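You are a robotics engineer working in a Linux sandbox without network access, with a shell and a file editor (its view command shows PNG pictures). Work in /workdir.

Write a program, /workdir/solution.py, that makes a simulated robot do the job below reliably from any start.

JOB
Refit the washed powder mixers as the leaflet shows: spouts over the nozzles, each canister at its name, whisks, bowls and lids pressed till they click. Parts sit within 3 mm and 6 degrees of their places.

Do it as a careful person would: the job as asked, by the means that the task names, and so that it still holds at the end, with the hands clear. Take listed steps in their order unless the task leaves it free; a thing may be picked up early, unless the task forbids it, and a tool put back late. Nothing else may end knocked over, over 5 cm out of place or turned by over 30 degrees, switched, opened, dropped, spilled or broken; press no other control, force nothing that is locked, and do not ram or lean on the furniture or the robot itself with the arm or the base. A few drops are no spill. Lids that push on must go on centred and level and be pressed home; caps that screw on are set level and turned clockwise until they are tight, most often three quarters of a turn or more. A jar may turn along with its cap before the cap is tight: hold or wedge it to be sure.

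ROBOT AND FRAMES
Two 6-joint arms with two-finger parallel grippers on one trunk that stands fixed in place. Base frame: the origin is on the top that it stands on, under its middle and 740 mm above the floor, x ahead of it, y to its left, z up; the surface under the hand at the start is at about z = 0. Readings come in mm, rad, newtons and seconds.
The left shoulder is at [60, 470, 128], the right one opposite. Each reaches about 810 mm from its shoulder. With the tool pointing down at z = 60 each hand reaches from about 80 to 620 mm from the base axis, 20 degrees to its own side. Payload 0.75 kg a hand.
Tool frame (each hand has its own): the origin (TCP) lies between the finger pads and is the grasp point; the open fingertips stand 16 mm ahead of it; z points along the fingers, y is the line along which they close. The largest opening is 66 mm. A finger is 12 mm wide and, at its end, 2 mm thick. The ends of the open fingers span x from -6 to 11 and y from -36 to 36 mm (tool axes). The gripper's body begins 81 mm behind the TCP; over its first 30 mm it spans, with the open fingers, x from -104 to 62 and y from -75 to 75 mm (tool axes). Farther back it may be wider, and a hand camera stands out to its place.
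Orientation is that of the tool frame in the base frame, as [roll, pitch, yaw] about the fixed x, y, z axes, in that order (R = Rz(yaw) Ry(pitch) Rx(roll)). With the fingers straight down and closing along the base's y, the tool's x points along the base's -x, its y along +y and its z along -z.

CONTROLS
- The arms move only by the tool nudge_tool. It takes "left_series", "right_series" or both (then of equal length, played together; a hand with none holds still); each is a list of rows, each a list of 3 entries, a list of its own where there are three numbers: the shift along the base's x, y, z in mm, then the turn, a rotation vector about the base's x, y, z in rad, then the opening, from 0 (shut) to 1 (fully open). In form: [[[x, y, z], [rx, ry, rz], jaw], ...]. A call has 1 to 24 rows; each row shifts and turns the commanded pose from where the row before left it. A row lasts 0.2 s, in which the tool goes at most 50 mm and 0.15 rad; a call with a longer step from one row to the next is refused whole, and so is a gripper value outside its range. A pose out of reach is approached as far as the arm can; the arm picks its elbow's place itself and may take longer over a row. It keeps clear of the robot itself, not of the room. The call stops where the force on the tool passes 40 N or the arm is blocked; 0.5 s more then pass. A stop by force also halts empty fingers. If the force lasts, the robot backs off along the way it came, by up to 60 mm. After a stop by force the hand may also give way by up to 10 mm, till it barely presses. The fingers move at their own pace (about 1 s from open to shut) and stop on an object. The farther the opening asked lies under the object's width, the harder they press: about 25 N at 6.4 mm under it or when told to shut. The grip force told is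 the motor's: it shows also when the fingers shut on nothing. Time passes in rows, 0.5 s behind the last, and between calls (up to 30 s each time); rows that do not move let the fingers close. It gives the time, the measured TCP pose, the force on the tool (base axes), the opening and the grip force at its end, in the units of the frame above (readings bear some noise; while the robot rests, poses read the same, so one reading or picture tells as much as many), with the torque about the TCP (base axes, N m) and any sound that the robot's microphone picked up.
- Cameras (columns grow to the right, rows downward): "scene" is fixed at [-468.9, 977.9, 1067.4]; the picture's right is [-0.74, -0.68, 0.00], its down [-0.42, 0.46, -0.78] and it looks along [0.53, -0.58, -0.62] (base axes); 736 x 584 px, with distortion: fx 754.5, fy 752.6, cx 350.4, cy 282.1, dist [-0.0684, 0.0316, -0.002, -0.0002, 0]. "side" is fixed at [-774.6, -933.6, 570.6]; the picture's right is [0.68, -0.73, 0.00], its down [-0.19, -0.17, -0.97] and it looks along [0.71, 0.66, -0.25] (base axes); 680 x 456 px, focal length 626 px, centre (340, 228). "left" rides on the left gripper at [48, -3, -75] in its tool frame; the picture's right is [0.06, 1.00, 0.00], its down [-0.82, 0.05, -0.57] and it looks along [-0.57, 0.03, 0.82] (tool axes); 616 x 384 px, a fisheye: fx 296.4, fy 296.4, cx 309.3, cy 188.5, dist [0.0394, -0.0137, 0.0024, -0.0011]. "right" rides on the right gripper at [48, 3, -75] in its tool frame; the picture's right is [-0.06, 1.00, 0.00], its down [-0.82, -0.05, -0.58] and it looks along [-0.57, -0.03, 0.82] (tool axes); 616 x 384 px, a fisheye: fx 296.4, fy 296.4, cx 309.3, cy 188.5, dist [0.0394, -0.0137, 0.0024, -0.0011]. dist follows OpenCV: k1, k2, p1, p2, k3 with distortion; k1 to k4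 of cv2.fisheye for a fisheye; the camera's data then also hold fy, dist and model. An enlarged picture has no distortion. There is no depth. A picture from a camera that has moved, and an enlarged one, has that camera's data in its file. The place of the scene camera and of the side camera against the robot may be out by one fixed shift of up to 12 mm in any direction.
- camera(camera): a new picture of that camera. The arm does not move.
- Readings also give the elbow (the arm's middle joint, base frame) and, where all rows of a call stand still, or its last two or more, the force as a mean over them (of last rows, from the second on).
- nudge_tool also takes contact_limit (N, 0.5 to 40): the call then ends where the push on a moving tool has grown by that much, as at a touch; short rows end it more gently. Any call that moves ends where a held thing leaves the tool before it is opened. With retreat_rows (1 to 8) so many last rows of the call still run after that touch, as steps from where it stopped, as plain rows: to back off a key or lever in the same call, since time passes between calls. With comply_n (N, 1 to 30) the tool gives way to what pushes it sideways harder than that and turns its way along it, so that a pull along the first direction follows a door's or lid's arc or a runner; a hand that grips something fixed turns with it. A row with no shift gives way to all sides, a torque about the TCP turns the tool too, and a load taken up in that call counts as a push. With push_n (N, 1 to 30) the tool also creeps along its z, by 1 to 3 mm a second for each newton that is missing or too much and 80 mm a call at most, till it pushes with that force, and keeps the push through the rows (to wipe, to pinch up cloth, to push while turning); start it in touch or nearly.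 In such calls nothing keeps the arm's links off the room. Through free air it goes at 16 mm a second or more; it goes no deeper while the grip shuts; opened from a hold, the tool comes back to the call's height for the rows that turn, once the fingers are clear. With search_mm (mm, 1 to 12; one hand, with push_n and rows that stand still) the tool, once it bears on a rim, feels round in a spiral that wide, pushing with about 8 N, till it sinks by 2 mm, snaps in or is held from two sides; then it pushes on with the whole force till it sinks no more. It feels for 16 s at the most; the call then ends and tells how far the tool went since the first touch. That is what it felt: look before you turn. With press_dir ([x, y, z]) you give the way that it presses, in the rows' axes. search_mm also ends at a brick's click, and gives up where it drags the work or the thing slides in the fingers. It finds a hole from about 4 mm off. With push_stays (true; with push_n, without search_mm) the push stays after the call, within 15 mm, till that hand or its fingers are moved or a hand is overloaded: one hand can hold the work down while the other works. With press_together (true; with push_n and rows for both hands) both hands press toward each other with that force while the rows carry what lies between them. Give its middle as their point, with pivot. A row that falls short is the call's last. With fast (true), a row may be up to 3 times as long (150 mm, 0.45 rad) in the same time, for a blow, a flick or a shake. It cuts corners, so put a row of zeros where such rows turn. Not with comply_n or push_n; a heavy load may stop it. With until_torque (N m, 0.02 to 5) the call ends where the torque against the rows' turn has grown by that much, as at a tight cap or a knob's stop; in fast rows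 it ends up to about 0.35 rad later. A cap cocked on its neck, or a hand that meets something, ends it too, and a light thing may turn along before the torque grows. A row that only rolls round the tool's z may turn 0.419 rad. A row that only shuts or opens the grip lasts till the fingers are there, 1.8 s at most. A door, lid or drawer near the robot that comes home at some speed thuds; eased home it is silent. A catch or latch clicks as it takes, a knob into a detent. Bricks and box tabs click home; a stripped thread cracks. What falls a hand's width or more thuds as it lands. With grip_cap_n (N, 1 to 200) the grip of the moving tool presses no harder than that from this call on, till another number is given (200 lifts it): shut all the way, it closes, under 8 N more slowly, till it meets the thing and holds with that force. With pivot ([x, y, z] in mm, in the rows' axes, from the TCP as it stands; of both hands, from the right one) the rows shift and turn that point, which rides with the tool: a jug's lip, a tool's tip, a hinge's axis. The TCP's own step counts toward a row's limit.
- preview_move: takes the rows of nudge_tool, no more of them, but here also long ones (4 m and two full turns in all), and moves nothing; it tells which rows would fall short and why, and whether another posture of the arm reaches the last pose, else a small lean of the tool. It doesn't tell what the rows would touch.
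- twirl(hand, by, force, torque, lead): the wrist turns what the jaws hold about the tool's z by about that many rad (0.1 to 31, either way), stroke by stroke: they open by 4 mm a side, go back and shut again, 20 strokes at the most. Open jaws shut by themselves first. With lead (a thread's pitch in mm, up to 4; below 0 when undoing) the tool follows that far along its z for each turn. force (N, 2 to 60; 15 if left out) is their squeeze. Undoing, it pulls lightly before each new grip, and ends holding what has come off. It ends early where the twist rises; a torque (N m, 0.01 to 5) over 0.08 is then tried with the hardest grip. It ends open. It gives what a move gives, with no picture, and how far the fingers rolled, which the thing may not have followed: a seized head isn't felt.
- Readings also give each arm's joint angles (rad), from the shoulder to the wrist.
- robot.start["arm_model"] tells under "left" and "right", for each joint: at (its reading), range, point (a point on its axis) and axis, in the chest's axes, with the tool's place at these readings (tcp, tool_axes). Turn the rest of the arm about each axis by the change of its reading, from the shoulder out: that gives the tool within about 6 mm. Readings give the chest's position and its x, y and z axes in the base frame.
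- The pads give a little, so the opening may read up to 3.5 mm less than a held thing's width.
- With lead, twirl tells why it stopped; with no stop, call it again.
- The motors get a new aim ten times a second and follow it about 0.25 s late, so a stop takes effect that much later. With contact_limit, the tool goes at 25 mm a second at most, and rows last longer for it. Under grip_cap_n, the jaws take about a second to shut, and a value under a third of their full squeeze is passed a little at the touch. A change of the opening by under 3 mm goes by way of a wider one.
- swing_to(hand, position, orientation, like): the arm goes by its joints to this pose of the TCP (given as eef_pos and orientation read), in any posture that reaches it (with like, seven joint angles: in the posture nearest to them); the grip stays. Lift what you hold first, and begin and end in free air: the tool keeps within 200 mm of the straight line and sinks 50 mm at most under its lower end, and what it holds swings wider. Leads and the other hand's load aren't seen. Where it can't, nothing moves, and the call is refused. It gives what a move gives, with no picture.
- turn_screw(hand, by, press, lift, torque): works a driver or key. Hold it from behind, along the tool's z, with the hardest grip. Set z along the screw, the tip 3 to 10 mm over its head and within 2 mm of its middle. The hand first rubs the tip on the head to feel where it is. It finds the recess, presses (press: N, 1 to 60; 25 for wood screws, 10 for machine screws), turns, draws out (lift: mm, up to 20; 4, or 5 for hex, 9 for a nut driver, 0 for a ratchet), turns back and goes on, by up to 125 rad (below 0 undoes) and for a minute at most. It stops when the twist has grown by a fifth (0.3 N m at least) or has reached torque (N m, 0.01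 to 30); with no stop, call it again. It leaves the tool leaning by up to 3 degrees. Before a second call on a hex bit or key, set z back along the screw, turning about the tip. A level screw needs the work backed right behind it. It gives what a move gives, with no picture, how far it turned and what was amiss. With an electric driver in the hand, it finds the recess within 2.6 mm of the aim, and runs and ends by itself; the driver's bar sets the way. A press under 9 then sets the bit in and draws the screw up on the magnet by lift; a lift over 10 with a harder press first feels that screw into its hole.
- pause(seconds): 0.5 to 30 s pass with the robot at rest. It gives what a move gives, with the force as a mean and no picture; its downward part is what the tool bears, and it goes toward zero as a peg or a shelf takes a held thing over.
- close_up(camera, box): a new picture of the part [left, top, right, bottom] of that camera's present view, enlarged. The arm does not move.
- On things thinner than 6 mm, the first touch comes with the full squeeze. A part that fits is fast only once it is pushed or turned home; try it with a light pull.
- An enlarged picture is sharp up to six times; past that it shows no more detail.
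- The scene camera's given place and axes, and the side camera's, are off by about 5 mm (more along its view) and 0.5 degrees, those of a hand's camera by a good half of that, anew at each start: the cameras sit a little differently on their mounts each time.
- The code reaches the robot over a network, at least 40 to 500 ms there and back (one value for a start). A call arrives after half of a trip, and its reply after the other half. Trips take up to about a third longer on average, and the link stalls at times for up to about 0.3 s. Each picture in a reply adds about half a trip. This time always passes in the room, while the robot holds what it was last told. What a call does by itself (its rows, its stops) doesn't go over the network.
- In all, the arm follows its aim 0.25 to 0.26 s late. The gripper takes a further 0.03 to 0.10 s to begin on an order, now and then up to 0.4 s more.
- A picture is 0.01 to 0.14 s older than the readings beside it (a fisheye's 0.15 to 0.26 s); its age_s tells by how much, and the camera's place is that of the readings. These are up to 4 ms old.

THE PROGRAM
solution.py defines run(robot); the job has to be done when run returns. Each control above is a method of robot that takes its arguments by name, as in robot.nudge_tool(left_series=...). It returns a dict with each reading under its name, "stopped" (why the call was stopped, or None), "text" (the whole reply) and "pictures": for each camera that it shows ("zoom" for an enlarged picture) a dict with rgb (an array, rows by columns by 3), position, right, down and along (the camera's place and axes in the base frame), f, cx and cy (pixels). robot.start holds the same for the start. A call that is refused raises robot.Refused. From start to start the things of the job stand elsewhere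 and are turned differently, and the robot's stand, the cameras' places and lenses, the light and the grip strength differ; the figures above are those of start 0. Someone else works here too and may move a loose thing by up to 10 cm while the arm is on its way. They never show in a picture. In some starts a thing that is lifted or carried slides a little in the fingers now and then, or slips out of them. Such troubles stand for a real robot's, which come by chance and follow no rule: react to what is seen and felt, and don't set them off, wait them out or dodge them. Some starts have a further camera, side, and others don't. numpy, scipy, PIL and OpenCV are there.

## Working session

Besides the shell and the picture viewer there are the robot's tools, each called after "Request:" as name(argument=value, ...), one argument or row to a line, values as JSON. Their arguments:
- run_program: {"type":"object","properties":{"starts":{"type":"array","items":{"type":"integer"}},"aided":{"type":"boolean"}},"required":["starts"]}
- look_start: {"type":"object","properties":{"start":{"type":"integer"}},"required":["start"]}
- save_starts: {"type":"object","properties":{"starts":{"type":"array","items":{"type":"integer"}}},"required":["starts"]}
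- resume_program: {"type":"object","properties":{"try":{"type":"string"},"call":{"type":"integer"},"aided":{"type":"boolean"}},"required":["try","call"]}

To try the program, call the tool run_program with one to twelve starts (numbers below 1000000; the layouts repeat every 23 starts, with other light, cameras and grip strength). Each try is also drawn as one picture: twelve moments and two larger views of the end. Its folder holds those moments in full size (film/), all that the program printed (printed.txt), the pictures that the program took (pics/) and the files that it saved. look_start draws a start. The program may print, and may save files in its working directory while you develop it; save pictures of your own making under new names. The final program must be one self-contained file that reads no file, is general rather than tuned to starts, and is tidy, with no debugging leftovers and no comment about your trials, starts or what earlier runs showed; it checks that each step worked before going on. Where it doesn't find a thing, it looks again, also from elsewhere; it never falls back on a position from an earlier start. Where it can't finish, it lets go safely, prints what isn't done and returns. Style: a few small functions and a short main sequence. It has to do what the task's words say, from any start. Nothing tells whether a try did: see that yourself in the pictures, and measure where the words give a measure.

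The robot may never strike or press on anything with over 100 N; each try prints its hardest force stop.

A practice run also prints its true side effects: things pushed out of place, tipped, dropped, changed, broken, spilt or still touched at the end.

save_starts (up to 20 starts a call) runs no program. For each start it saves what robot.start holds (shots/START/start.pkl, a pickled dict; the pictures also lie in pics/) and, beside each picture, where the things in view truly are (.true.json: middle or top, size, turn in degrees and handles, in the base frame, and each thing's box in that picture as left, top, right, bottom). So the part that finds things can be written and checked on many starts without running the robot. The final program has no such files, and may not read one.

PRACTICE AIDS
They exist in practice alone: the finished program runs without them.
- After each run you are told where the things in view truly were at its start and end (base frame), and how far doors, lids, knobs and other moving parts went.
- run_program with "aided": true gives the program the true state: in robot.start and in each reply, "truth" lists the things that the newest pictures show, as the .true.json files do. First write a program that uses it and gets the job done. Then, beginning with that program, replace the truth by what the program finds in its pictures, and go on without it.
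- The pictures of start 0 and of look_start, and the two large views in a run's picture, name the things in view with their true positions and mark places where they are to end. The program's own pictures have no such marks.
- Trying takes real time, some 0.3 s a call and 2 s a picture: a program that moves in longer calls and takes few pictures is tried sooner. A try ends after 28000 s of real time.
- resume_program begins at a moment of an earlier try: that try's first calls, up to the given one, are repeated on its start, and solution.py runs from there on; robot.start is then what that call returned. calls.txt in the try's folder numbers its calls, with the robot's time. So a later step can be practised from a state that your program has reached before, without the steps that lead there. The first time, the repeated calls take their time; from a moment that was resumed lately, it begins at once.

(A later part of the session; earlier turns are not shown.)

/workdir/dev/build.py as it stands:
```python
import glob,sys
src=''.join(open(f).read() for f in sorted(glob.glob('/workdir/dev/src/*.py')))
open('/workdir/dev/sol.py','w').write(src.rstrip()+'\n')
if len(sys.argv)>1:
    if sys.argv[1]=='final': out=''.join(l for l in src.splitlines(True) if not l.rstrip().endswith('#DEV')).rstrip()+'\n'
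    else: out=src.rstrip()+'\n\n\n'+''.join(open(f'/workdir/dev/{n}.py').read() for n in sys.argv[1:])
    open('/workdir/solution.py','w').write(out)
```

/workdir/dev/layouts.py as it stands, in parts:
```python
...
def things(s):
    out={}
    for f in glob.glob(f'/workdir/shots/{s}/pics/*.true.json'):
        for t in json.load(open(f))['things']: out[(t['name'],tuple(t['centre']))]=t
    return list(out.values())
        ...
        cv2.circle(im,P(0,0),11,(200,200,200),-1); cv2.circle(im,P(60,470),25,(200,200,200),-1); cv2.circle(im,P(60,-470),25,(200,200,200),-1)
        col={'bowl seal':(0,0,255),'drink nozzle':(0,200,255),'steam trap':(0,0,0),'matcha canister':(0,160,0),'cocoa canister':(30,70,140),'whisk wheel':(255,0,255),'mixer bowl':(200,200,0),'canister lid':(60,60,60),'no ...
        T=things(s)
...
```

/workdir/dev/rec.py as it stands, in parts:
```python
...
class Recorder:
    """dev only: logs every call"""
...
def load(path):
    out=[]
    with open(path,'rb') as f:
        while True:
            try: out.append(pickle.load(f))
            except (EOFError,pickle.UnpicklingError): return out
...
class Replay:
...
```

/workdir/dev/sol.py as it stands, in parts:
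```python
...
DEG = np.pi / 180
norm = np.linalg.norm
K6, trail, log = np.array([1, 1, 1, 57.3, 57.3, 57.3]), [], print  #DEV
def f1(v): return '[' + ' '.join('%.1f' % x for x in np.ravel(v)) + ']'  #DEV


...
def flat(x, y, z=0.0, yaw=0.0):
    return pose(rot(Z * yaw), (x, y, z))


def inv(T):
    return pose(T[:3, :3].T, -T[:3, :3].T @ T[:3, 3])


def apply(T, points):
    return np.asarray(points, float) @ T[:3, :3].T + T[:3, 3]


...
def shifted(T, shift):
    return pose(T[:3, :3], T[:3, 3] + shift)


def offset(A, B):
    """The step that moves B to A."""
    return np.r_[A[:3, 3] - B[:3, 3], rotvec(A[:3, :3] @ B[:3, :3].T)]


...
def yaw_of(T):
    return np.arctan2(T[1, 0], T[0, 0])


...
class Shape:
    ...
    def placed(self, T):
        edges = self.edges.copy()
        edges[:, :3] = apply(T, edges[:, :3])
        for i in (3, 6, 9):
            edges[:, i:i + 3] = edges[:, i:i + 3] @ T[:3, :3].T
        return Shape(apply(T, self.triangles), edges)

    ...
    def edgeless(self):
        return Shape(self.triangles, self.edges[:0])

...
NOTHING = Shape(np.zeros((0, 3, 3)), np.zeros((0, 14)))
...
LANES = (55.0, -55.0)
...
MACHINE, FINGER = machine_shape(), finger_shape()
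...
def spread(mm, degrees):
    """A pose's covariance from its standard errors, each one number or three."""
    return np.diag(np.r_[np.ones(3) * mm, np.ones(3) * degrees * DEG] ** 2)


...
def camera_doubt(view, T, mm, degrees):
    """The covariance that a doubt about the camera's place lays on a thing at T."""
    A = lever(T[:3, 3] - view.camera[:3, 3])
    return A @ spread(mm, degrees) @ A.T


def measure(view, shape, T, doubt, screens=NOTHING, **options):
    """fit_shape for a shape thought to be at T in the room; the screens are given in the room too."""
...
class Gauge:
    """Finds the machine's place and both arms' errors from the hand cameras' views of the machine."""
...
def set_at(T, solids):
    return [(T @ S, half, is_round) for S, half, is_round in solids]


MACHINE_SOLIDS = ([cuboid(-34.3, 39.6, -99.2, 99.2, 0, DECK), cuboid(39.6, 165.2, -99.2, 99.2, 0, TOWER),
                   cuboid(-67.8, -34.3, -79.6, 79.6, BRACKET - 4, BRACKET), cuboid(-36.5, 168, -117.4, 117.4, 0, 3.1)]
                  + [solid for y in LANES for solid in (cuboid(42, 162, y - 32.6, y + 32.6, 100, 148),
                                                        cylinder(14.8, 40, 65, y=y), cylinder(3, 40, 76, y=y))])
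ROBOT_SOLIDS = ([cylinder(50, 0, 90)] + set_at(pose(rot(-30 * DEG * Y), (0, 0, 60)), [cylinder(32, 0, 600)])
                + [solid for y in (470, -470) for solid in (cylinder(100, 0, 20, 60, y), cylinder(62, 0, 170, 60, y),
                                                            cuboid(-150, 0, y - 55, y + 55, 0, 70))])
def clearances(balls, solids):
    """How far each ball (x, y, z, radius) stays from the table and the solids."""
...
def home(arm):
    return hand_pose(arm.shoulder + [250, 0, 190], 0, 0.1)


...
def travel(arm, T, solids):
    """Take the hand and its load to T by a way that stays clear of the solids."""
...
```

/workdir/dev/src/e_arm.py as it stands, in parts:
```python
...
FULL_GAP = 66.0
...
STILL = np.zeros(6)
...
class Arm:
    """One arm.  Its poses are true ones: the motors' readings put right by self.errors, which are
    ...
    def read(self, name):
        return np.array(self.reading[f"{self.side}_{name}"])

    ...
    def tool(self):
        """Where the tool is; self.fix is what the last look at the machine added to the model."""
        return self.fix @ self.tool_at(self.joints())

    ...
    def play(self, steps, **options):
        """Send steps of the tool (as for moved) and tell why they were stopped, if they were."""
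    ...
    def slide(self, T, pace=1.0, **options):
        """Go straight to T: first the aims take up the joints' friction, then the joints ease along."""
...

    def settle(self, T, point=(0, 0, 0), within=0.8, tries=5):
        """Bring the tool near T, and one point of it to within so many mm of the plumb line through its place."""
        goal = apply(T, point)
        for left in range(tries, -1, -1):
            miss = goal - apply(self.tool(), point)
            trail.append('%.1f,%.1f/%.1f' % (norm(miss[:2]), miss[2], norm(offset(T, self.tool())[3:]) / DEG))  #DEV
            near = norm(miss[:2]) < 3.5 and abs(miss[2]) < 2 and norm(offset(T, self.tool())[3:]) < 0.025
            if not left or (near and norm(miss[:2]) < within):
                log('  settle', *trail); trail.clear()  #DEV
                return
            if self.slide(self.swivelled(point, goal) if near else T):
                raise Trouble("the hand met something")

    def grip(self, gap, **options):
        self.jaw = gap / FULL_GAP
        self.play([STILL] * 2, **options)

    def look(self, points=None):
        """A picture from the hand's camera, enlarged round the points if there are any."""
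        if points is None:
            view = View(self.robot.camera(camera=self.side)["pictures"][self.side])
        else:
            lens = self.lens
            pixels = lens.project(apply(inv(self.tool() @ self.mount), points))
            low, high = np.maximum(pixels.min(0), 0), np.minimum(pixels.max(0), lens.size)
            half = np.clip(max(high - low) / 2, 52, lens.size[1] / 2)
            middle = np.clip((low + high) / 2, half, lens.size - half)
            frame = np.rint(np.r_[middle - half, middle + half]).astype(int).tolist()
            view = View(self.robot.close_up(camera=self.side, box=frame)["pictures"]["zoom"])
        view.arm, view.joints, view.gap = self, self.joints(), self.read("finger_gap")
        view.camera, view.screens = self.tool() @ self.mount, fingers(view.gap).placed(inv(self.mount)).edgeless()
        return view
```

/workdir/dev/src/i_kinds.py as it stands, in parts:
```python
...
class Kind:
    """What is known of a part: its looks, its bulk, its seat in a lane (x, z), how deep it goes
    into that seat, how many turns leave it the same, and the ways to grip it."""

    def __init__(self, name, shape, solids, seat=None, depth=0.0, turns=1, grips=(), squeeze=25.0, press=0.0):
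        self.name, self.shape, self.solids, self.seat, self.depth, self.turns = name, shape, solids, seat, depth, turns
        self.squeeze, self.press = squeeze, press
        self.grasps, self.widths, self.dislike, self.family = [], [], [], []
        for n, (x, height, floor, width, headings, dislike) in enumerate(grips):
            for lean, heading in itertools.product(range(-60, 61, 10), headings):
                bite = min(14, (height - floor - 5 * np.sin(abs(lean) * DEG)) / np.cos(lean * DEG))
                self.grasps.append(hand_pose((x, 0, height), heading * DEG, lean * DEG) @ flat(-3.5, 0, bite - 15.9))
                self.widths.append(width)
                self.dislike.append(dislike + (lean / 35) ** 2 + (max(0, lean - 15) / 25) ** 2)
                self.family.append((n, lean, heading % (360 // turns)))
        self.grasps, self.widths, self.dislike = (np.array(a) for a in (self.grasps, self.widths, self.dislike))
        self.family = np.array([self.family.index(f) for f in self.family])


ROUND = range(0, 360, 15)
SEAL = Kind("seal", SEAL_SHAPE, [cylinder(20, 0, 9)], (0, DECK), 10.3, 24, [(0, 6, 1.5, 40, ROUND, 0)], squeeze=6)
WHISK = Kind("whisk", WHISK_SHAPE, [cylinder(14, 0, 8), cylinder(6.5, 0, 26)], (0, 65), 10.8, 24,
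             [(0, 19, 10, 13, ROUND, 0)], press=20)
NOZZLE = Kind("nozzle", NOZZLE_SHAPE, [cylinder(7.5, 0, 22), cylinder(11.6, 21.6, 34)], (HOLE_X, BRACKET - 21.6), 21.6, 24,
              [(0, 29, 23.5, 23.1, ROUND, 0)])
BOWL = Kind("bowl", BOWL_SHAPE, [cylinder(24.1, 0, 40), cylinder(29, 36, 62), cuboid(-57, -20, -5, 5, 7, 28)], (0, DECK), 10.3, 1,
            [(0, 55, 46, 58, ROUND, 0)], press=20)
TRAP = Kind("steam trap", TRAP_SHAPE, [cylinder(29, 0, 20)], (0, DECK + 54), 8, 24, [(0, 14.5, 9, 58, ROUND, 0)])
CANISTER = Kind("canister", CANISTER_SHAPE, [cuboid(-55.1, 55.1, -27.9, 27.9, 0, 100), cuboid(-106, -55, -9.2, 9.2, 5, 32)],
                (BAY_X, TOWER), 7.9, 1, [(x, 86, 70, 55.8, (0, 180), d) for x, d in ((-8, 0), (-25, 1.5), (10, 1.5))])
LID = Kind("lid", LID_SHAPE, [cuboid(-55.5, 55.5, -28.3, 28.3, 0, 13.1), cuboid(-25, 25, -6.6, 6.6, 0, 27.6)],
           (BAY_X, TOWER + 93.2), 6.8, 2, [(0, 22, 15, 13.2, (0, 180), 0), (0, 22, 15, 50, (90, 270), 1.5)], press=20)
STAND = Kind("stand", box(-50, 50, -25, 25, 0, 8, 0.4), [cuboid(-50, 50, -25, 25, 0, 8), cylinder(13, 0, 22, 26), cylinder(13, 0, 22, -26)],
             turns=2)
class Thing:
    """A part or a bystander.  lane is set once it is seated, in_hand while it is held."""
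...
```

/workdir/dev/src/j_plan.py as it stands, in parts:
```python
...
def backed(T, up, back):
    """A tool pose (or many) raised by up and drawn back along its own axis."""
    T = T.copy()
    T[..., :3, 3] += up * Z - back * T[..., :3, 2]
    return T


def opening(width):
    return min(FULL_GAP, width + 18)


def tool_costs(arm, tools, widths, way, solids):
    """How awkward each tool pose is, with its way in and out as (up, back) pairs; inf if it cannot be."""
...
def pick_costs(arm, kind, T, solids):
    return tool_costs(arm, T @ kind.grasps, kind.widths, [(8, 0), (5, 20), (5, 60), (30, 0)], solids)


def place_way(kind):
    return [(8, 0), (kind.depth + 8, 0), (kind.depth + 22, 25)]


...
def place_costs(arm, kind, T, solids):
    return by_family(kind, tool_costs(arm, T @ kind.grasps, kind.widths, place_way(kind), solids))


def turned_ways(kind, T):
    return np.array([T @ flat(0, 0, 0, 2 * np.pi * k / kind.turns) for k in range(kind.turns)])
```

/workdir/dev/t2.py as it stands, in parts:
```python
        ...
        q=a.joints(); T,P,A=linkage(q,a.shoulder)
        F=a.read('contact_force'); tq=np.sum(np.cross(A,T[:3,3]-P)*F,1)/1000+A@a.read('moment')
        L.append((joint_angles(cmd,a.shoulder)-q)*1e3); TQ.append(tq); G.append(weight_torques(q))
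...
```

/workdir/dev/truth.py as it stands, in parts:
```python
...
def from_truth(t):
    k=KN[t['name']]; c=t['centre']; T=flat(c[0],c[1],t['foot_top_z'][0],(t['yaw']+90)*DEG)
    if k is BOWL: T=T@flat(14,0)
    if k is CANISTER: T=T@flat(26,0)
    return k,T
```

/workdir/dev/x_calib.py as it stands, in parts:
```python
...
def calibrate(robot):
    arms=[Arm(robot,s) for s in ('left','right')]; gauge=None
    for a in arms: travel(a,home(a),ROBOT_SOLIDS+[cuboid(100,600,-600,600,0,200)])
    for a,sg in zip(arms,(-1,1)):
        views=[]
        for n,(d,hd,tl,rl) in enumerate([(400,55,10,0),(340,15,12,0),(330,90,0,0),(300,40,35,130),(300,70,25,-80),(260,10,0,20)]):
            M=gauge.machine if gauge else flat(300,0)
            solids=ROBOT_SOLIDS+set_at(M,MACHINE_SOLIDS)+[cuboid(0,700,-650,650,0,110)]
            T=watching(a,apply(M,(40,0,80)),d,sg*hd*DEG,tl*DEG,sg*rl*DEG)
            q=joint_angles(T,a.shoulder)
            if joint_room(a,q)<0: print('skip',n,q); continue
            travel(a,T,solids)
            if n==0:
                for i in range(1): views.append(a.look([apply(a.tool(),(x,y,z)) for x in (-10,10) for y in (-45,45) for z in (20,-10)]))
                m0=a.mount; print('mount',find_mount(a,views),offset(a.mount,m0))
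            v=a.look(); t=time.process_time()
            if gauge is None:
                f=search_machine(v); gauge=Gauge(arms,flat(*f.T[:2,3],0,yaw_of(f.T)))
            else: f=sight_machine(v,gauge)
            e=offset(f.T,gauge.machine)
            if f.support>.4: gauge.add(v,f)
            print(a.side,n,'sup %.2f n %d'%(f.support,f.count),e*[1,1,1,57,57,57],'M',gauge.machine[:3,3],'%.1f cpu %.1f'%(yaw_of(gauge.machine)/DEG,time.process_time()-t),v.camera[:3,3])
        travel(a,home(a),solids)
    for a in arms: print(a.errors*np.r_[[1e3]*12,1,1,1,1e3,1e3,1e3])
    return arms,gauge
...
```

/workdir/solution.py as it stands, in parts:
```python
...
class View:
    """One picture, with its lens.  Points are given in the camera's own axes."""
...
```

```bash
cd /workdir; python3 - <<'EOF'
p='dev/src/e_arm.py'; s=open(p).read()
s=s.replace("def settle(self, T, point=(0, 0, 0), within=0.8, tries=5):","def settle(self, T, point=(0, 0, 0), within=1.0, level=3.0, tries=5):")
s=s.replace('''"""Bring the tool near T, and one point of it to within so many mm of the plumb line through its place."""''','''"""Bring the tool to T, so that one point of it is within so many mm of its place sideways and in level."""''')
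s=s.replace("abs(miss[2]) < 2 and","abs(miss[2]) < level and")
open(p,'w').write(s)

p='dev/src/i_kinds.py'; s=open(p).read()
s=s.replace('''    """What is known of a part: its looks, its bulk, its seat in a lane (x, z), how deep it goes
    into that seat, how many turns leave it the same, and the ways to grip it."""

    def __init__(self, name, shape, solids, seat=None, depth=0.0, turns=1, grips=(), squeeze=25.0, press=0.0):
        self.name, self.shape, self.solids, self.seat, self.depth, self.turns = name, shape, solids, seat, depth, turns
        self.squeeze, self.press = squeeze, press
''','''    """What is known of a part: its looks, its bulk, its seat in a lane (x, z), how deep it goes into that seat,
    from what height it has to come down, how many turns leave it the same, and the ways to grip it."""

    def __init__(self, name, shape, solids, seat=None, depth=0.0, turns=1, grips=(), over=0.0, squeeze=25.0, clicks=False):
        self.name, self.shape, self.solids, self.seat, self.depth, self.turns = name, shape, solids, seat, depth, turns
        self.hover, self.squeeze, self.clicks = max(over, depth) + 16, squeeze, clicks
''')
s=s.replace("ROUND, 0)], squeeze=6)","ROUND, 0)], 21, squeeze=6)").replace("[(0, 55, 46, 58, ROUND, 0)], press=20)","[(0, 55, 46, 58, ROUND, 0)], 36.4, clicks=True)").replace("press=20","clicks=True")
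open(p,'w').write(s)
p='dev/src/j_plan.py'; s=open(p).read()
s=s.replace("return [(8, 0), (kind.depth + 8, 0), (kind.depth + 22, 25)]","return [(6, 0), (kind.hover, 0), (15, 40)]")
open(p,'w').write(s)
EOF
cat > dev/src/k_bench.py <<'EOF'
# --------------------------------------------------------------- the bench

class Bench:
    """All that the program knows of the table."""

    def __init__(self, robot):
        self.arms = [Arm(robot, side) for side in ("left", "right")]
        self.gauge, self.things = None, []

    def standing(self, without=None):
        return [thing for thing in self.things if thing is not without and thing.in_hand is None]

    def solids(self, without=None):
        return (ROBOT_SOLIDS + set_at(self.gauge.machine, MACHINE_SOLIDS)
                + [solid for thing in self.standing(without) for solid in set_at(thing.T, thing.kind.solids)])

    def screens(self, near, without=None):
        """The things that may hide something at that place."""
        return sum((thing.kind.shape.edgeless().placed(thing.T) for thing in self.standing(without)
                    if norm(thing.T[:2, 3] - near[:2, 3]) < 170), NOTHING)

    def seat(self, kind, lane):
        return self.gauge.machine @ flat(kind.seat[0], lane, kind.seat[1])

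    def clear_for(self, arm):
        """Send the other arm home."""
        for other in self.arms:
            if other is not arm and norm(other.tool()[:3, 3] - home(other)[:3, 3]) > 40:
                travel(other, home(other), self.solids())


def around(T, kind, margin):
    points = kind.shape.edges[:, :3]
    return apply(T, list(itertools.product(*zip(points.min(0) - margin, points.max(0) + margin))))


def pixels_for(view, T, mm):
    return int(mm * view.focal[0] / norm(T[:3, 3] - view.camera[:3, 3]))


EOF
cat > dev/src/m_work.py <<'EOF'
# ------------------------------------------------------- picking and placing

DOWN = [0, 0, -1]


def see(bench, arm, part, mm):
    """Measure a standing part that is known to so many mm."""
    view = arm.look(around(part.T, part.kind, 2 * mm + 6))
    screens = bench.screens(part.T, part) + MACHINE.edgeless().placed(bench.gauge.machine)
    fit = measure(view, part.kind.shape, part.T, spread((mm, mm, 2.5), (0.7, 0.7, 4)), screens,
                  reach=pixels_for(view, part.T, 2 * mm), stages=(12, 6, 4))
    log('  see', part.kind.name, 'call', arm.robot.n, 'sup %.2f' % fit.support, fit.count, f1(offset(fit.T, part.T) * K6))  #DEV
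    part.T = fit.T


def pick(bench, arm, part, grasp):
    kind = part.kind
    G, width = kind.grasps[grasp], kind.widths[grasp]
    arm.jaw, arm.fix = opening(width) / FULL_GAP, np.eye(4)
    travel(arm, backed(part.T @ G, 5, 60), bench.solids())
    see(bench, arm, part, 5)
    arm.settle(backed(part.T @ G, 3, 20), within=1.5)
    see(bench, arm, part, 1.5)
    arm.settle(part.T @ G, within=1.5, level=2)
    part.in_hand, arm.load = inv(arm.tool()) @ part.T, part
    arm.grip(0, grip_cap_n=kind.squeeze)
    log('  gap', arm.read('finger_gap'), arm.read('grip_force'), f1(offset(part.T @ G, arm.tool()) * K6))  #DEV
    part.in_hand[1, 3] -= (part.in_hand @ G)[1, 3]
    arm.slide(backed(arm.tool(), 35, 0))
    log('  lifted', arm.read('finger_gap'), arm.reading['stopped'], f1(offset(arm.tool() @ part.in_hand, part.T) * K6))  #DEV


def sight(bench, arm, seat):
    """Measure the held part, and the hand against the machine."""
    part, machine = arm.load, bench.gauge.machine
    T = arm.tool() @ part.in_hand
    view = arm.look(np.vstack([around(T, part.kind, 8), around(seat, part.kind, 45)]))
    held = measure(view, part.kind.shape, T, spread(2, 3), reach=15, stages=(12, 6, 4))
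    if held.support > 0.5:
        part.in_hand = inv(arm.tool()) @ held.T
    screens = bench.screens(seat) + part.kind.shape.edgeless().placed(arm.tool() @ part.in_hand)
    fit = measure(view, MACHINE, machine, camera_doubt(view, machine, 2, 0.4), screens, reach=12, stages=(9, 5, 3, 3))
    before = arm.tool()  #DEV
    if fit.support > 0.5:
        arm.fix = machine @ inv(fit.T) @ arm.fix
    log('  sight call', arm.robot.n, 'part %.2f' % held.support, held.count, f1(offset(held.T, T) * K6), 'machine %.2f' % fit.support, fit.count, f1(offset(arm.tool(), before) * K6))  #DEV


def tell(arm, seat, tag):  #DEV
    log('  ', tag, f1(offset(arm.tool() @ arm.load.in_hand, seat) * K6), 'F', f1(arm.read('contact_force')), 'gap', arm.read('finger_gap'), arm.reading['stopped'], arm.reading.get('heard', ''))  #DEV


def push(arm, force, rows=6, **options):
    """Bear down with that force, and tell whether something clicked."""
    arm.play([STILL] * rows, push_n=force, press_dir=DOWN, **options)
    return "snap" in arm.reading.get("heard", "")


def best_turn(bench, arm, T):
    """Of the poses that look the same as T, the one that the hand reaches best with its load."""
    part = arm.load
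    ways = turned_ways(part.kind, T)
    widths = np.full(len(ways), part.width)
    costs = tool_costs(arm, ways @ inv(part.in_hand), widths, place_way(part.kind), bench.solids())
    log('  turn cost %.1f' % costs.min())  #DEV
    return ways[costs.argmin()]


def lower_to(arm, T, height, **options):
    arm.settle(backed(T @ inv(arm.load.in_hand), height, 0), arm.load.in_hand[:3, 3], **options)


def let_go(arm, T):
    part = arm.load
    push(arm, 1, 4, comply_n=1)
    tell(arm, T, 'eased')  #DEV
    arm.grip(opening(part.width), grip_cap_n=200)
    tell(arm, T, 'open')  #DEV
    part.T, part.in_hand, arm.load = T, None, None
    arm.slide(backed(arm.tool(), 15, 40))


def put_on(bench, arm, lane):
    part, kind = arm.load, arm.load.kind
    seat = best_turn(bench, arm, bench.seat(kind, lane))
    travel(arm, backed(seat @ inv(part.in_hand), kind.hover + 3, 0), bench.solids())
    sight(bench, arm, seat)
    lower_to(arm, seat, kind.depth + 6, within=1.5)
    sight(bench, arm, seat)
    lower_to(arm, seat, kind.depth + 3, within=0.8)
    tell(arm, seat, 'over')  #DEV
    arm.slide(shifted(arm.tool(), seat[:3, 3] - (arm.tool() @ part.in_hand)[:3, 3]), 0.7)
    tell(arm, seat, 'down')  #DEV
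    for force in (5, 12, 20, 30) if kind.clicks else (4,):
        clicked = push(arm, force)
        tell(arm, seat, 'push%d' % force)  #DEV
        if clicked:
            break
    if not clicked and (arm.tool() @ part.in_hand)[2, 3] - seat[2, 3] > 0.6 * kind.depth:
        push(arm, 20 if kind.clicks else 8, search_mm=4)
        tell(arm, seat, 'search'); log([l for l in arm.reading['text'].split('\n') if not l.startswith(('left', 'right', 'chest', 'time'))])  #DEV
    let_go(arm, seat)
    part.lane = lane
    see(bench, arm, part, 1.5)
    arm.fix = np.eye(4)


def put_down(bench, arm, T):
    T = best_turn(bench, arm, T)
    travel(arm, backed(T @ inv(arm.load.in_hand), 30, 0), bench.solids())
    lower_to(arm, T, 3, within=3)
    push(arm, 3)
    tell(arm, T, 'set down')  #DEV
    T = arm.tool() @ arm.load.in_hand
    let_go(arm, flat(*T[:2, 3], 0, yaw_of(T)))


EOF
cat > dev/x_phys.py <<'EOF'
import sys,time,pickle,traceback,glob; sys.path.insert(0,'/workdir/dev')
from rec import Recorder
from layouts import things as true_things
def fit_part(bench,th,lane):
    k=th.kind; S=bench.seat(k,lane); so=bench.solids(th)
    pk=[pick_costs(a,k,th.T,so)+k.dislike for a in bench.arms]; pl=[place_costs(a,k,S,so) for a in bench.arms]
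    c=np.array(pk)+pl; a,g=np.unravel_index(c.argmin(),c.shape); arm=bench.arms[a]
    if c.min()>8:
        best=None
        for x,y,yaw in itertools.product((150,),(-130,-60,60,130),range(0,360//k.turns,30)):
            R=flat(x,y,0,yaw*DEG)
            if clearances(np.c_[apply(R,k.shape.edges[::20,:3])*[1,1,0]+[0,0,40],0*k.shape.edges[::20,0]],so).min()<20: continue
            c1=np.array([p+place_costs(a,k,R,so) for a,p in zip(bench.arms,pk)]); c2=np.array([p+pick_costs(a,k,R,so)+k.dislike for a,p in zip(bench.arms,pl)])
            if best is None or c1.min()+c2.min()<best[0]: best=(c1.min()+c2.min(),R,np.unravel_index(c1.argmin(),c1.shape))
        if best[0]+3<c.min():
            _,R,(a,g)=best; arm=bench.arms[a]; print('RELAY',k.name,c.min(),best[0],f1(R[:3,3]),yaw_of(R)/DEG,arm.side)
            bench.clear_for(arm); th.width=k.widths[g]; pick(bench,arm,th,g); put_down(bench,arm,R)
            return fit_part(bench,th,lane)
    print('PART',k.name,lane,arm.side,'cost %.1f'%c.min(),'lean %.0f'%(np.arcsin(-k.grasps[g][2,0])/DEG),'call',arm.robot.n)
    bench.clear_for(arm); th.width=k.widths[g]; pick(bench,arm,th,g); put_on(bench,arm,lane)
KINDS=[SEAL,WHISK,NOZZLE,BOWL,TRAP,CANISTER,LID,STAND]
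def save(bench,robot):
    A=[{k:v for k,v in a.__dict__.items() if k!='robot'} for a in bench.arms]
    pickle.dump((A,bench.gauge.machine,[(KINDS.index(t.kind),t.T,t.lane) for t in bench.things]),open(f'ck_{robot.n}.pkl','wb'))
def restore(robot,run,n):
    A,M,TH=pickle.load(open(glob.glob(f'/workdir/runs/{run}*/ck_{n}.pkl')[0],'rb')); b=Bench.__new__(Bench); b.arms=[]; robot.n=n
    for d in A: a=Arm.__new__(Arm); a.__dict__.update(d); a.robot=robot; b.arms.append(a)
    b.gauge=Gauge(b.arms,M); b.things=[]
    for k,T,l in TH: t=Thing(KINDS[k],T); t.lane=l; b.things.append(t)
    return b
def run(robot):
    sys.stdout=open('log.txt','w',buffering=1); t=time.time(); robot=Recorder(robot)
    if RESUME: bench=restore(robot,*RESUME)
    else:
        bench=Bench(robot); bench.arms,bench.gauge=calibrate(robot)
        KN={'bowl seal':SEAL,'whisk wheel':WHISK,'drink nozzle':NOZZLE,'mixer bowl':BOWL,'steam trap':TRAP,'matcha canister':CANISTER,'cocoa canister':CANISTER,'canister lid':LID,'nozzle stand':STAND}
        bench.things=[Thing(KN[x['name']],flat(*x['centre'][:2],x['foot_top_z'][0],(x['yaw']+90)*DEG)@flat({BOWL:14,CANISTER:26}.get(KN[x['name']],0),0)) for x in true_things(LAYOUT) if x['name'] in KN]
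    try:
        for kind in KINDS[:7]:
            for y in LANES:
                if any(t.kind is kind and t.lane==y for t in bench.things): continue
                save(bench,robot)
                fit_part(bench,min([t for t in bench.things if t.kind is kind and t.lane is None],key=lambda t:-t.T[1,3]*(1 if kind is not CANISTER else -1)),y)
        for a in bench.arms: bench.clear_for(a)
    except Exception: print(traceback.format_exc()[-900:])
    print('real',time.time()-t,robot.n)
LAYOUT=0; RESUME=None
EOF
python3 dev/build.py x_calib x_phys
```

```text
(no output)
```

Request:
run_program(
  starts=[0],
)

```text
start 0: the program ran to its end; ended at 84 s after 31 calls; force stops 0; side effects: none; picture: runs/017_start0/film.png
truly, at the start (base frame, mm): bowl seal middle [393.0, 256.0, 5.0], turned -44.0 degrees; drink nozzle middle [77.0, -49.0, 17.0], turned -94.0 degrees; steam trap middle [176.0, 75.0, 10.0], turned 144.0 degrees; matcha canister middle [310.0, -399.0, 50.0], turned 59.0 degrees; bowl seal middle [230.0, 326.0, 5.0], turned -166.0 degrees; drink nozzle middle [246.0, -175.0, 25.0], turned -91.0 degrees; steam trap middle [56.0, 228.0, 10.0], turned 138.0 degrees; cocoa canister middle [352.0, 473.0, 50.0], turned 10.0 degrees; whisk wheel middle [246.0, 227.0, 13.0], turned 52.0 degrees; mixer bowl middle [351.0, -116.0, 31.0], turned 145.0 degrees; canister lid middle [523.0, -195.0, 14.0], turned 130.0 degrees; whisk wheel middle [523.0, 226.0, 13.0], turned 165.0 degrees; mixer bowl middle [366.0, -252.0, 31.0], turned -87.0 degrees; canister lid middle [465.0, 366.0, 14.0], turned -19.0 degrees; nozzle stand middle [246.0, -148.0, 11.0], turned -91.0 degrees
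truly, at the end (base frame, mm): bowl seal middle [393.0, 256.0, 5.0], turned -44.0 degrees; drink nozzle middle [77.0, -49.0, 17.0], turned -94.0 degrees; steam trap middle [176.0, 75.0, 10.0], turned 144.0 degrees; matcha canister middle [310.0, -399.0, 50.0], turned 59.0 degrees; bowl seal middle [230.0, 326.0, 5.0], turned -166.0 degrees; drink nozzle middle [246.0, -175.0, 25.0], turned -91.0 degrees; steam trap middle [56.0, 228.0, 10.0], turned 138.0 degrees; cocoa canister middle [352.0, 473.0, 50.0], turned 10.0 degrees; whisk wheel middle [246.0, 227.0, 13.0], turned 52.0 degrees; mixer bowl middle [351.0, -116.0, 31.0], turned 145.0 degrees; canister lid middle [523.0, -195.0, 14.0], turned 130.0 degrees; whisk wheel middle [523.0, 226.0, 13.0], turned 165.0 degrees; mixer bowl middle [366.0, -252.0, 31.0], turned -87.0 degrees; canister lid middle [465.0, 366.0, 14.0], turned -19.0 degrees; mixer leaflet middle [659.0, 390.0, 133.0], turned -90.0 degrees
```

```bash
cd /workdir; grep -v settle runs/017*/log.txt | sed -n '15,$p' | cut -c1-200
```

```text
[  4.23   1.41  -5.88 -14.7  -11.71 -29.81   0.     0.16   0.94  -4.58   0.05   0.    -0.5    0.2    0.02   1.14  -2.03  -0.47]
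[  5.76  -1.56 -13.37 -13.47 -31.9   29.94   0.    -0.32   4.8    2.89  -0.06  -0.    -0.75   0.48  -0.01  -1.84   2.     0.47]
Traceback (most recent call last):
  File "solution.py", line 1138, in run
    save(bench,robot)
    ~~~~^^^^^^^^^^^^^
  File "solution.py", line 1120, in save
    pickle.dump((A,bench.gauge.machine,[(KINDS.index(t.kind),t.T,t.lane) for t in bench.things]),open(f'ck_{robot.n}.pkl','wb'))
    ~~~~~~~~~~~^^^^^^^^^^^^^^^^^^^^^^^^^^^^^^^^^^^^^^^^^^^^^^^^^^^^^^^^^^^^^^^^^^^^^^^^^^^^^^^^^^^^^^^^^^^^^^^^^^^^^^^^^^^^^^^^^
_pickle.PicklingError: Can't pickle <class '<run_path>.View'>: import of module '<run_path>' failed

real 53.77124905586243 31
```

```bash
cd /workdir; python3 - <<'EOF'
p='dev/x_phys.py'; s=open(p).read()
s=s.replace("A=[{k:v for k,v in a.__dict__.items() if k!='robot'} for a in bench.arms]","A=[{k:(v.__dict__ if k=='lens' else v) for k,v in a.__dict__.items() if k!='robot'} for a in bench.arms]")
s=s.replace("a.robot=robot; b.arms","a.robot=robot; a.lens=View.__new__(View); a.lens.__dict__.update(d['lens']); b.arms")
open(p,'w').write(s)
EOF
python3 dev/build.py x_calib x_phys; python3 - <<'EOF'
import sys; sys.path.insert(0,'/workdir/dev')
import os; os.makedirs('/tmp/w',exist_ok=True); os.chdir('/tmp/w')
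import runpy; from rec import *
m=runpy.run_path('/workdir/solution.py')
try: m['run'](Replay('/workdir/runs/017_start0'))
except End as e: sys.stderr.write(str(e)+'\n')
EOF
tail -3 /tmp/w/log.txt
```

```text
[  4.23   1.41  -5.88 -14.7  -11.71 -29.81   0.     0.16   0.94  -4.58   0.05   0.    -0.5    0.2    0.02   1.14  -2.03  -0.47]
[  5.76  -1.56 -13.37 -13.47 -31.9   29.94   0.    -0.32   4.8    2.89  -0.06  -0.    -0.75   0.48  -0.01  -1.84   2.     0.47]
PART seal 55.0 left cost 0.9 lean 10 call 31end of log
```

Request:
run_program(
  starts=[0],
)

```text
start 0: the program ran to its end; ended at 898 s after 332 calls; force stops 0; side effects: mix canister1 is still touched; picture: runs/018_start0/film.png
truly, at the start (base frame, mm): bowl seal middle [393.0, 256.0, 5.0], turned -44.0 degrees; drink nozzle middle [77.0, -49.0, 17.0], turned -94.0 degrees; steam trap middle [176.0, 75.0, 10.0], turned 144.0 degrees; matcha canister middle [310.0, -399.0, 50.0], turned 59.0 degrees; bowl seal middle [230.0, 326.0, 5.0], turned -166.0 degrees; drink nozzle middle [246.0, -175.0, 25.0], turned -91.0 degrees; steam trap middle [56.0, 228.0, 10.0], turned 138.0 degrees; cocoa canister middle [352.0, 473.0, 50.0], turned 10.0 degrees; whisk wheel middle [246.0, 227.0, 13.0], turned 52.0 degrees; mixer bowl middle [351.0, -116.0, 31.0], turned 145.0 degrees; canister lid middle [523.0, -195.0, 14.0], turned 130.0 degrees; whisk wheel middle [523.0, 226.0, 13.0], turned 165.0 degrees; mixer bowl middle [366.0, -252.0, 31.0], turned -87.0 degrees; canister lid middle [465.0, 366.0, 14.0], turned -19.0 degrees; nozzle stand middle [246.0, -148.0, 11.0], turned -91.0 degrees
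truly, at the end (base frame, mm): bowl seal middle [315.0, -5.0, 60.0], turned -12.0 degrees; drink nozzle middle [263.0, 106.0, 31.0], turned 136.0 degrees; steam trap middle [315.0, -4.0, 119.0], turned -164.0 degrees; matcha canister middle [391.0, 105.0, 190.0], turned -89.0 degrees; bowl seal middle [315.0, 105.0, 60.0], turned -127.0 degrees; drink nozzle middle [263.0, -5.0, 31.0], turned 35.0 degrees; steam trap middle [315.0, 106.0, 119.0], turned -152.0 degrees; cocoa canister middle [351.0, 474.0, 84.0], turned 10.0 degrees; whisk wheel middle [199.0, 291.0, 13.0], turned 51.0 degrees; mixer bowl middle [301.0, 105.0, 86.0], turned -90.0 degrees; canister lid middle [523.0, -195.0, 14.0], turned 130.0 degrees; mixer bowl middle [301.0, -5.0, 86.0], turned -90.0 degrees; canister lid middle [465.0, 366.0, 14.0], turned -19.0 degrees; mixer leaflet middle [659.0, 390.0, 133.0], turned -90.0 degrees
```

```bash
cd /workdir; grep -v settle runs/018*/log.txt | sed -n '17,$p' | cut -c1-150 | grep -v -e ' see ' -e lifted -e 'turn cost' | head -130
```

```text
PART seal 55.0 left cost 0.9 lean 10 call 31
  gap 23.8 4.0 [0.8 -0.1 2.1 -0.3 -0.2 0.3]
  sight call 40 part 0.38 255 [1.4 0.6 -0.5 0.2 1.6 0.8] machine 0.86 793 [0.7 -0.5 -0.6 0.1 0.1 0.2]
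  sight call 43 part 0.81 388 [0.7 0.2 0.6 0.2 0.4 -0.6] machine 0.87 696 [-0.3 0.4 0.4 -0.2 -0.0 -0.1]
   over [-0.2 2.4 13.7 1.0 -0.1 -1.2] F [-0.5 3.6 0.5] gap 38.8 None 
   down [1.6 -1.4 8.2 0.1 -0.5 -1.1] F [-1.2 2.3 8.0] gap 39.2 None 
   push4 [1.8 -1.1 7.7 0.2 -0.6 -1.1] F [-1.1 3.6 6.2] gap 38.8 None 
   search [2.9 -0.9 0.5 0.7 -0.8 -0.8] F [-1.5 0.0 0.7] gap 39.2 stopped in row 6 (left hand): it sank and bears again, or is held from two sides; the
['the left tool went since the first touch: [1.0, 0.3, -7.2]', 'stopped in row 6 (left hand): it sank and bears again, or is held from two sides; the 
   eased [2.9 -0.9 0.5 0.7 -0.8 -0.8] F [-1.0 -0.7 4.0] gap 39.2 None 
   open [3.9 -0.7 0.8 0.7 -1.1 -0.8] F [0.6 0.3 -0.3] gap 58.1 None 
PART seal -55.0 left cost 0.9 lean 10 call 55
  gap 22.4 5.3 [0.3 -1.3 0.1 -0.2 -0.2 0.1]
  sight call 66 part 0.32 252 [1.6 2.2 -0.2 0.3 0.1 -0.9] machine 0.85 1153 [0.7 -0.4 -0.3 0.1 0.0 0.2]
  sight call 69 part 0.82 381 [0.3 -0.0 0.2 -0.7 -0.4 1.0] machine 0.86 863 [-0.4 0.2 0.2 -0.1 0.0 -0.2]
   over [0.3 -0.3 11.2 0.1 0.1 -0.1] F [-2.2 3.8 -0.2] gap 38.8 None 
   down [-0.6 0.5 1.4 -0.0 0.2 0.0] F [-0.1 -1.5 3.1] gap 38.8 None 
   push4 [-0.5 0.4 1.3 -0.1 0.1 0.0] F [0.4 -2.3 7.6] gap 38.8 None 
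   eased [-0.5 0.6 1.3 -0.0 0.1 0.1] F [-0.9 0.0 1.3] gap 38.8 None 
   open [-1.1 0.6 1.0 -0.0 0.3 0.1] F [0.7 -1.4 1.1] gap 58.1 None 
PART whisk 55.0 left cost 0.1 lean 10 call 80
  gap 0.0 19.5 [0.8 -1.9 1.6 -0.4 -0.2 0.3]
  sight call 97 part 0.20 65 [3.6 -1.9 2.1 -0.2 0.9 -0.0] machine 0.83 837 [0.2 -0.2 -0.4 0.0 0.0 0.1]
  sight call 99 part 0.45 100 [-3.6 0.5 -0.9 1.1 0.4 -0.2] machine 0.81 671 [0.2 -0.2 -0.1 0.1 0.1 0.0]
   over [0.2 0.3 16.5 0.2 -0.4 -0.1] F [1.4 -1.1 -2.5] gap 0.0 None 
   down [-0.2 1.5 1.0 0.6 -0.3 0.1] F [0.3 -0.2 9.4] gap 0.0 None 
   push5 [-0.2 1.5 1.0 0.5 -0.4 0.0] F [1.0 -0.9 6.9] gap 0.0 None 
   push12 [-0.1 1.5 1.0 0.3 -0.6 0.0] F [-1.7 3.7 14.1] gap 0.0 None 
   push20 [-0.2 1.4 0.9 -0.2 -1.0 -0.0] F [-4.6 7.4 22.9] gap 0.0 None 
   push30 [-0.1 1.3 0.9 -0.4 -1.4 -0.0] F [-8.4 11.1 32.5] gap 0.0 None 
   eased [-4.7 6.5 0.0 0.8 -0.2 0.3] F [-0.1 0.3 -0.2] gap 0.0 None 
   open [-2.2 19.0 0.6 2.6 0.7 0.9] F [-4.5 12.2 10.4] gap 28.0 None 
PART whisk -55.0 left cost 0.1 lean 10 call 113
  gap 11.9 24.9 [-0.7 -0.5 -0.2 -0.3 0.4 -0.0]
  sight call 122 part 0.78 113 [-0.9 0.4 0.9 -0.3 -1.8 0.1] machine 0.83 690 [0.1 -0.1 0.0 -0.2 0.1 -0.2]
  sight call 124 part 0.78 114 [-0.0 0.0 0.2 -0.3 -0.7 -0.0] machine 0.87 578 [0.6 0.1 -0.3 0.1 0.0 0.2]
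   over [0.4 0.2 16.5 -0.3 -0.8 -0.1] F [-0.1 -1.1 1.7] gap 11.5 None 
   down [0.0 0.2 6.0 -0.2 -0.7 -0.1] F [-1.0 -0.7 10.6] gap 11.5 None 
   push5 [0.0 0.2 6.0 -0.2 -0.7 -0.1] F [-2.6 2.5 5.6] gap 11.5 None 
   push12 [-0.3 0.1 2.6 -0.4 -0.7 -0.1] F [-2.1 1.6 15.3] gap 11.5 None snap
   eased [-0.3 0.2 2.6 -0.2 -0.7 -0.1] F [-0.4 -1.1 5.0] gap 11.5 None 
   open [-0.4 0.1 2.7 -0.3 -0.6 -0.1] F [-0.6 0.4 0.0] gap 30.4 None 
PART nozzle 55.0 left cost 0.6 lean 0 call 131
  gap 21.7 25.1 [1.1 -0.1 0.7 0.1 0.1 0.2]
  sight call 141 part 0.71 136 [-0.5 -0.1 -0.3 -0.1 0.2 0.0] machine 0.91 314 [-0.2 0.3 -0.4 0.2 -0.4 0.0]
  sight call 143 part 0.72 135 [0.1 -0.1 -0.0 -0.1 -0.1 0.1] machine 0.88 201 [-0.4 -0.2 -0.5 -0.2 -0.3 0.1]
   over [-0.2 -0.6 25.4 -0.2 0.3 0.0] F [-1.7 1.9 -0.5] gap 21.7 None 
   down [-0.3 -0.4 1.6 -0.7 0.1 -0.0] F [0.8 -0.2 2.1] gap 21.7 None 
   push4 [0.1 -1.3 -1.0 -0.8 -0.0 -0.0] F [0.2 -1.4 7.6] gap 21.3 None 
   eased [-0.4 -0.2 -0.8 -0.6 0.2 -0.0] F [0.2 -0.1 2.3] gap 21.3 None 
   open [-1.1 1.3 -1.0 -0.2 0.4 -0.0] F [-1.0 1.4 0.2] gap 41.6 None 
PART nozzle -55.0 right cost 0.6 lean 0 call 153
  gap 21.3 24.9 [-0.3 1.5 2.2 0.3 0.1 -0.6]
  sight call 165 part 0.69 135 [-2.2 0.2 0.4 0.1 1.6 -0.2] machine 0.70 261 [-1.8 0.5 -1.5 0.1 -0.5 0.2]
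  sight call 167 part 0.70 138 [0.3 -0.3 0.1 -0.5 -0.4 0.0] machine 0.86 173 [-0.1 -0.6 -0.0 0.3 0.0 -0.0]
   over [0.2 0.2 25.1 0.0 -0.8 0.3] F [-0.2 -1.2 -1.7] gap 21.3 None 
   down [2.9 4.5 20.4 2.1 -1.9 0.4] F [-1.3 -3.9 18.2] gap 21.3 None 
   push4 [2.4 3.4 20.4 1.6 -1.7 0.4] F [0.0 -1.6 4.9] gap 21.3 None 
   search [-0.7 -0.3 -0.7 0.9 -0.8 0.6] F [0.3 1.3 3.7] gap 21.3 stopped in row 6 (right hand): it sank and bears again, or is held from two sides; th
['the right tool went since the first touch: [-2.7, -3.7, -20.9]', 'stopped in row 6 (right hand): it sank and bears again, or is held from two sides;
   eased [-0.0 0.3 -0.7 1.1 -1.1 0.7] F [1.3 3.2 3.7] gap 21.3 None 
   open [0.6 1.4 -0.1 1.3 -1.2 0.7] F [0.3 -0.1 -0.6] gap 41.3 None 
RELAY bowl inf 0.02899423874607038 [150.0 -60.0 0.0] -90.00000000000001 right
  gap 56.7 24.7 [0.2 -0.1 -1.7 0.3 -0.1 0.2]
   set down [-0.9 0.6 -0.3 0.4 0.4 -0.1] F [1.1 1.1 6.1] gap 56.7 None 
   eased [-0.1 -0.4 -0.3 0.3 0.4 0.0] F [1.4 -0.3 1.0] gap 56.7 None 
   open [-0.4 -1.5 -0.5 0.1 0.5 -0.1] F [0.2 0.1 -1.0] gap 66.1 None 
PART bowl 55.0 left cost 0.0 lean 0 call 198
  gap 57.0 24.3 [0.9 -0.4 0.6 -0.2 -0.3 0.3]
  sight call 209 part 0.64 328 [0.2 0.0 2.0 0.1 -0.7 0.1] machine 0.79 894 [0.7 -0.7 -0.0 0.2 0.1 0.3]
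  sight call 211 part 0.66 325 [0.2 -0.0 0.1 0.1 -0.1 -0.0] machine 0.81 1009 [-0.3 0.3 -0.3 -0.1 -0.1 -0.1]
   over [0.1 -1.3 14.1 -0.6 0.2 -0.2] F [-0.9 0.0 0.3] gap 57.0 None 
   down [-0.1 0.6 1.8 -0.5 0.2 -0.1] F [1.0 -0.1 1.6] gap 57.0 None 
   push5 [-0.0 -0.6 -0.5 -0.8 0.1 -0.1] F [-0.2 -2.2 7.8] gap 57.0 None snap
   eased [-0.0 -0.5 -0.5 -0.7 0.1 -0.2] F [0.3 -2.6 1.7] gap 57.0 None 
   open [-0.4 -0.1 -0.5 -0.6 0.2 -0.2] F [0.4 -0.6 0.3] gap 66.1 None 
PART bowl -55.0 right cost 0.0 lean 0 call 222
  gap 57.0 25.1 [-0.3 -0.3 0.3 -0.0 0.2 0.0]
  sight call 232 part 0.67 330 [-0.5 0.2 1.0 0.3 0.4 -0.2] machine 0.77 847 [-0.6 -0.5 -1.2 0.0 0.0 -0.1]
  sight call 235 part 0.64 326 [0.5 -0.1 -0.7 0.1 -0.5 -2.1] machine 0.81 968 [-0.5 -0.1 -0.1 0.1 -0.1 0.1]
   over [0.1 0.4 16.2 0.1 -0.3 -0.4] F [-4.1 -8.0 -2.1] gap 57.0 None 
   down [0.1 0.8 1.2 0.3 -0.4 -0.2] F [3.8 7.0 3.8] gap 57.0 None 
   push5 [0.1 0.2 0.2 0.5 -0.5 -0.1] F [2.8 5.7 5.9] gap 57.0 None snap
   eased [0.1 0.2 0.2 0.5 -0.5 -0.1] F [1.8 1.8 -0.2] gap 57.0 None 
   open [0.0 0.2 0.2 0.5 -0.5 -0.1] F [1.0 1.7 0.6] gap 66.1 None 
PART steam trap 55.0 left cost 0.1 lean 0 call 242
  gap 57.0 25.3 [1.3 -0.8 -0.5 -0.2 0.0 -0.4]
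  sight call 253 part 0.67 311 [0.1 -0.1 -0.2 -0.5 0.6 1.0] machine 0.82 1263 [0.2 -0.6 -0.3 0.1 0.0 0.2]
  sight call 255 part 0.68 312 [-0.2 0.2 0.3 0.4 0.2 0.5] machine 0.83 1135 [-0.0 0.3 0.1 0.0 0.0 -0.0]
   over [-0.3 -0.0 12.1 -0.1 0.1 0.4] F [2.8 -4.6 0.1] gap 57.0 None 
   down [-0.1 0.0 2.0 -0.3 -0.2 0.3] F [-0.7 -0.6 4.3] gap 57.0 None 
   push4 [-0.2 -0.3 1.2 -0.4 -0.2 0.2] F [-0.1 -1.6 8.7] gap 57.0 None 
   eased [-1.1 1.0 1.1 -0.0 -0.0 0.2] F [-1.2 1.5 0.4] gap 57.0 None 
   open [-1.2 1.1 1.1 -0.0 -0.0 0.2] F [-1.3 2.0 0.3] gap 66.1 None 
PART steam trap -55.0 left cost 0.2 lean 10 call 262
  gap 57.0 24.8 [0.1 0.6 -0.0 -0.1 -0.2 -0.3]
  sight call 271 part 0.69 314 [-0.3 0.3 -1.2 0.1 -0.2 0.9] machine 0.83 637 [0.1 0.0 -0.0 -0.1 0.1 -0.1]
  sight call 274 part 0.65 314 [0.1 0.0 -0.0 0.3 -0.1 0.4] machine 0.87 666 [0.1 0.4 0.1 -0.1 -0.1 -0.1]
   over [-1.2 -1.2 7.6 -0.4 0.3 0.0] F [-0.6 -0.1 0.5] gap 57.0 None 
   down [0.1 -0.2 5.3 -0.8 0.0 0.1] F [0.4 -1.8 9.5] gap 57.0 None 
   push4 [0.2 -0.1 5.2 -0.8 0.0 0.1] F [-0.4 -1.2 4.1] gap 57.0 None 
   search [-0.1 0.9 -0.4 -1.3 -0.6 -0.7] F [-2.1 5.1 8.1] gap 57.0 None 
['the left tool went since the first touch: [-0.5, 1.0, -5.2]']
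   eased [-0.2 0.9 -0.4 -0.9 -0.3 -0.6] F [-2.0 3.8 3.3] gap 57.0 None 
   open [-0.9 2.0 -4.1 -0.4 0.0 -0.7] F [0.0 0.4 0.7] gap 66.1 None 
RELAY canister inf 0.42397230881688003 [150.0 -130.0 0.0] -90.00000000000001 right
  gap 54.9 24.6 [0.2 -0.1 1.2 -0.2 -0.1 -0.2]
   set down [-0.2 -0.0 -0.2 0.4 0.3 0.0] F [-0.5 0.7 6.4] gap 54.9 None 
   eased [-0.0 0.1 -0.3 0.4 0.1 -0.1] F [1.0 2.2 1.8] gap 54.9 None 
   open [0.3 -0.0 -0.3 0.4 0.0 -0.1] F [0.0 -0.6 1.1] gap 66.1 None 
PART canister 55.0 left cost 0.4 lean 20 call 301
  gap 54.9 24.6 [-0.0 0.2 -0.5 0.3 -0.1 -0.1]
  sight call 312 part 0.70 907 [0.7 0.1 -3.3 -0.0 -0.8 0.0] machine 0.45 607 [0.0 0.0 0.0 0.0 0.0 0.0]
  sight call 315 part 0.70 908 [0.0 0.0 -0.0 0.0 -0.0 -0.0] machine 0.51 485 [0.0 -0.0 -0.9 -0.3 -0.1 0.2]
   over [0.3 -0.7 13.5 -0.7 -0.1 0.8] F [0.6 -0.6 -2.2] gap 54.9 None 
   down [0.4 0.1 0.6 -0.6 -0.1 0.6] F [4.4 -6.3 1.2] gap 54.9 None 
   push4 [0.9 -0.3 -0.6 -1.2 -0.6 0.5] F [4.1 -4.4 4.6] gap 54.9 None 
   eased [0.8 0.0 -0.6 -1.1 -0.5 0.6] F [1.1 -2.5 -0.4] gap 54.9 None 
   open [1.0 -0.2 -0.7 -1.3 -0.6 0.8] F [3.6 -4.9 2.3] gap 66.1 None 
PART canister -55.0 left cost 1.7 lean -40 call 325
  gap 54.9 24.9 [0.3 -0.2 0.5 -0.1 0.0 0.5]
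py", line 1139, in run
    fit_part(bench,min([t for t in bench.things if t.kind is kind and t.lane is None],key=lambda t:-t.T[1,3]*(1 if kind is not CANISTER else -1)),y)
    ~~~~~~~~^^^^^^^^^^^^^^^^^^^^^^^^^^^^^^^^^^^^^^^^^^^^^^^^^^^^^^^^^^^^^^^^^^^^^^^^^^^^^^^^^^^^^^^^^^^^^^^^^^^^^^^^^^^^^^^^^^^^^^^^^^^^^^^^^^^^^^^^
  File "solution.py", line 1116, in fit_part
    bench.clear_for(arm); th.width=k.widths[g]; pick(bench,arm,th,g); put_on(bench,arm,lane)
                                                                      ~~~~~~^^^^^^^^^^^^^^^^
  File "solution.py", line 1035, in put_on
    travel(arm, backed(seat @ inv(part.in_hand), kind.hover + 3, 0), bench.solids())
    ~~~~~~^^^^^^^^^^^^^^^^^^^^^^^^^^^^^^^^^^^^^^^^^^^^^^^^^^^^^^^^^^^^^^^^^^^^^^^^^^
```

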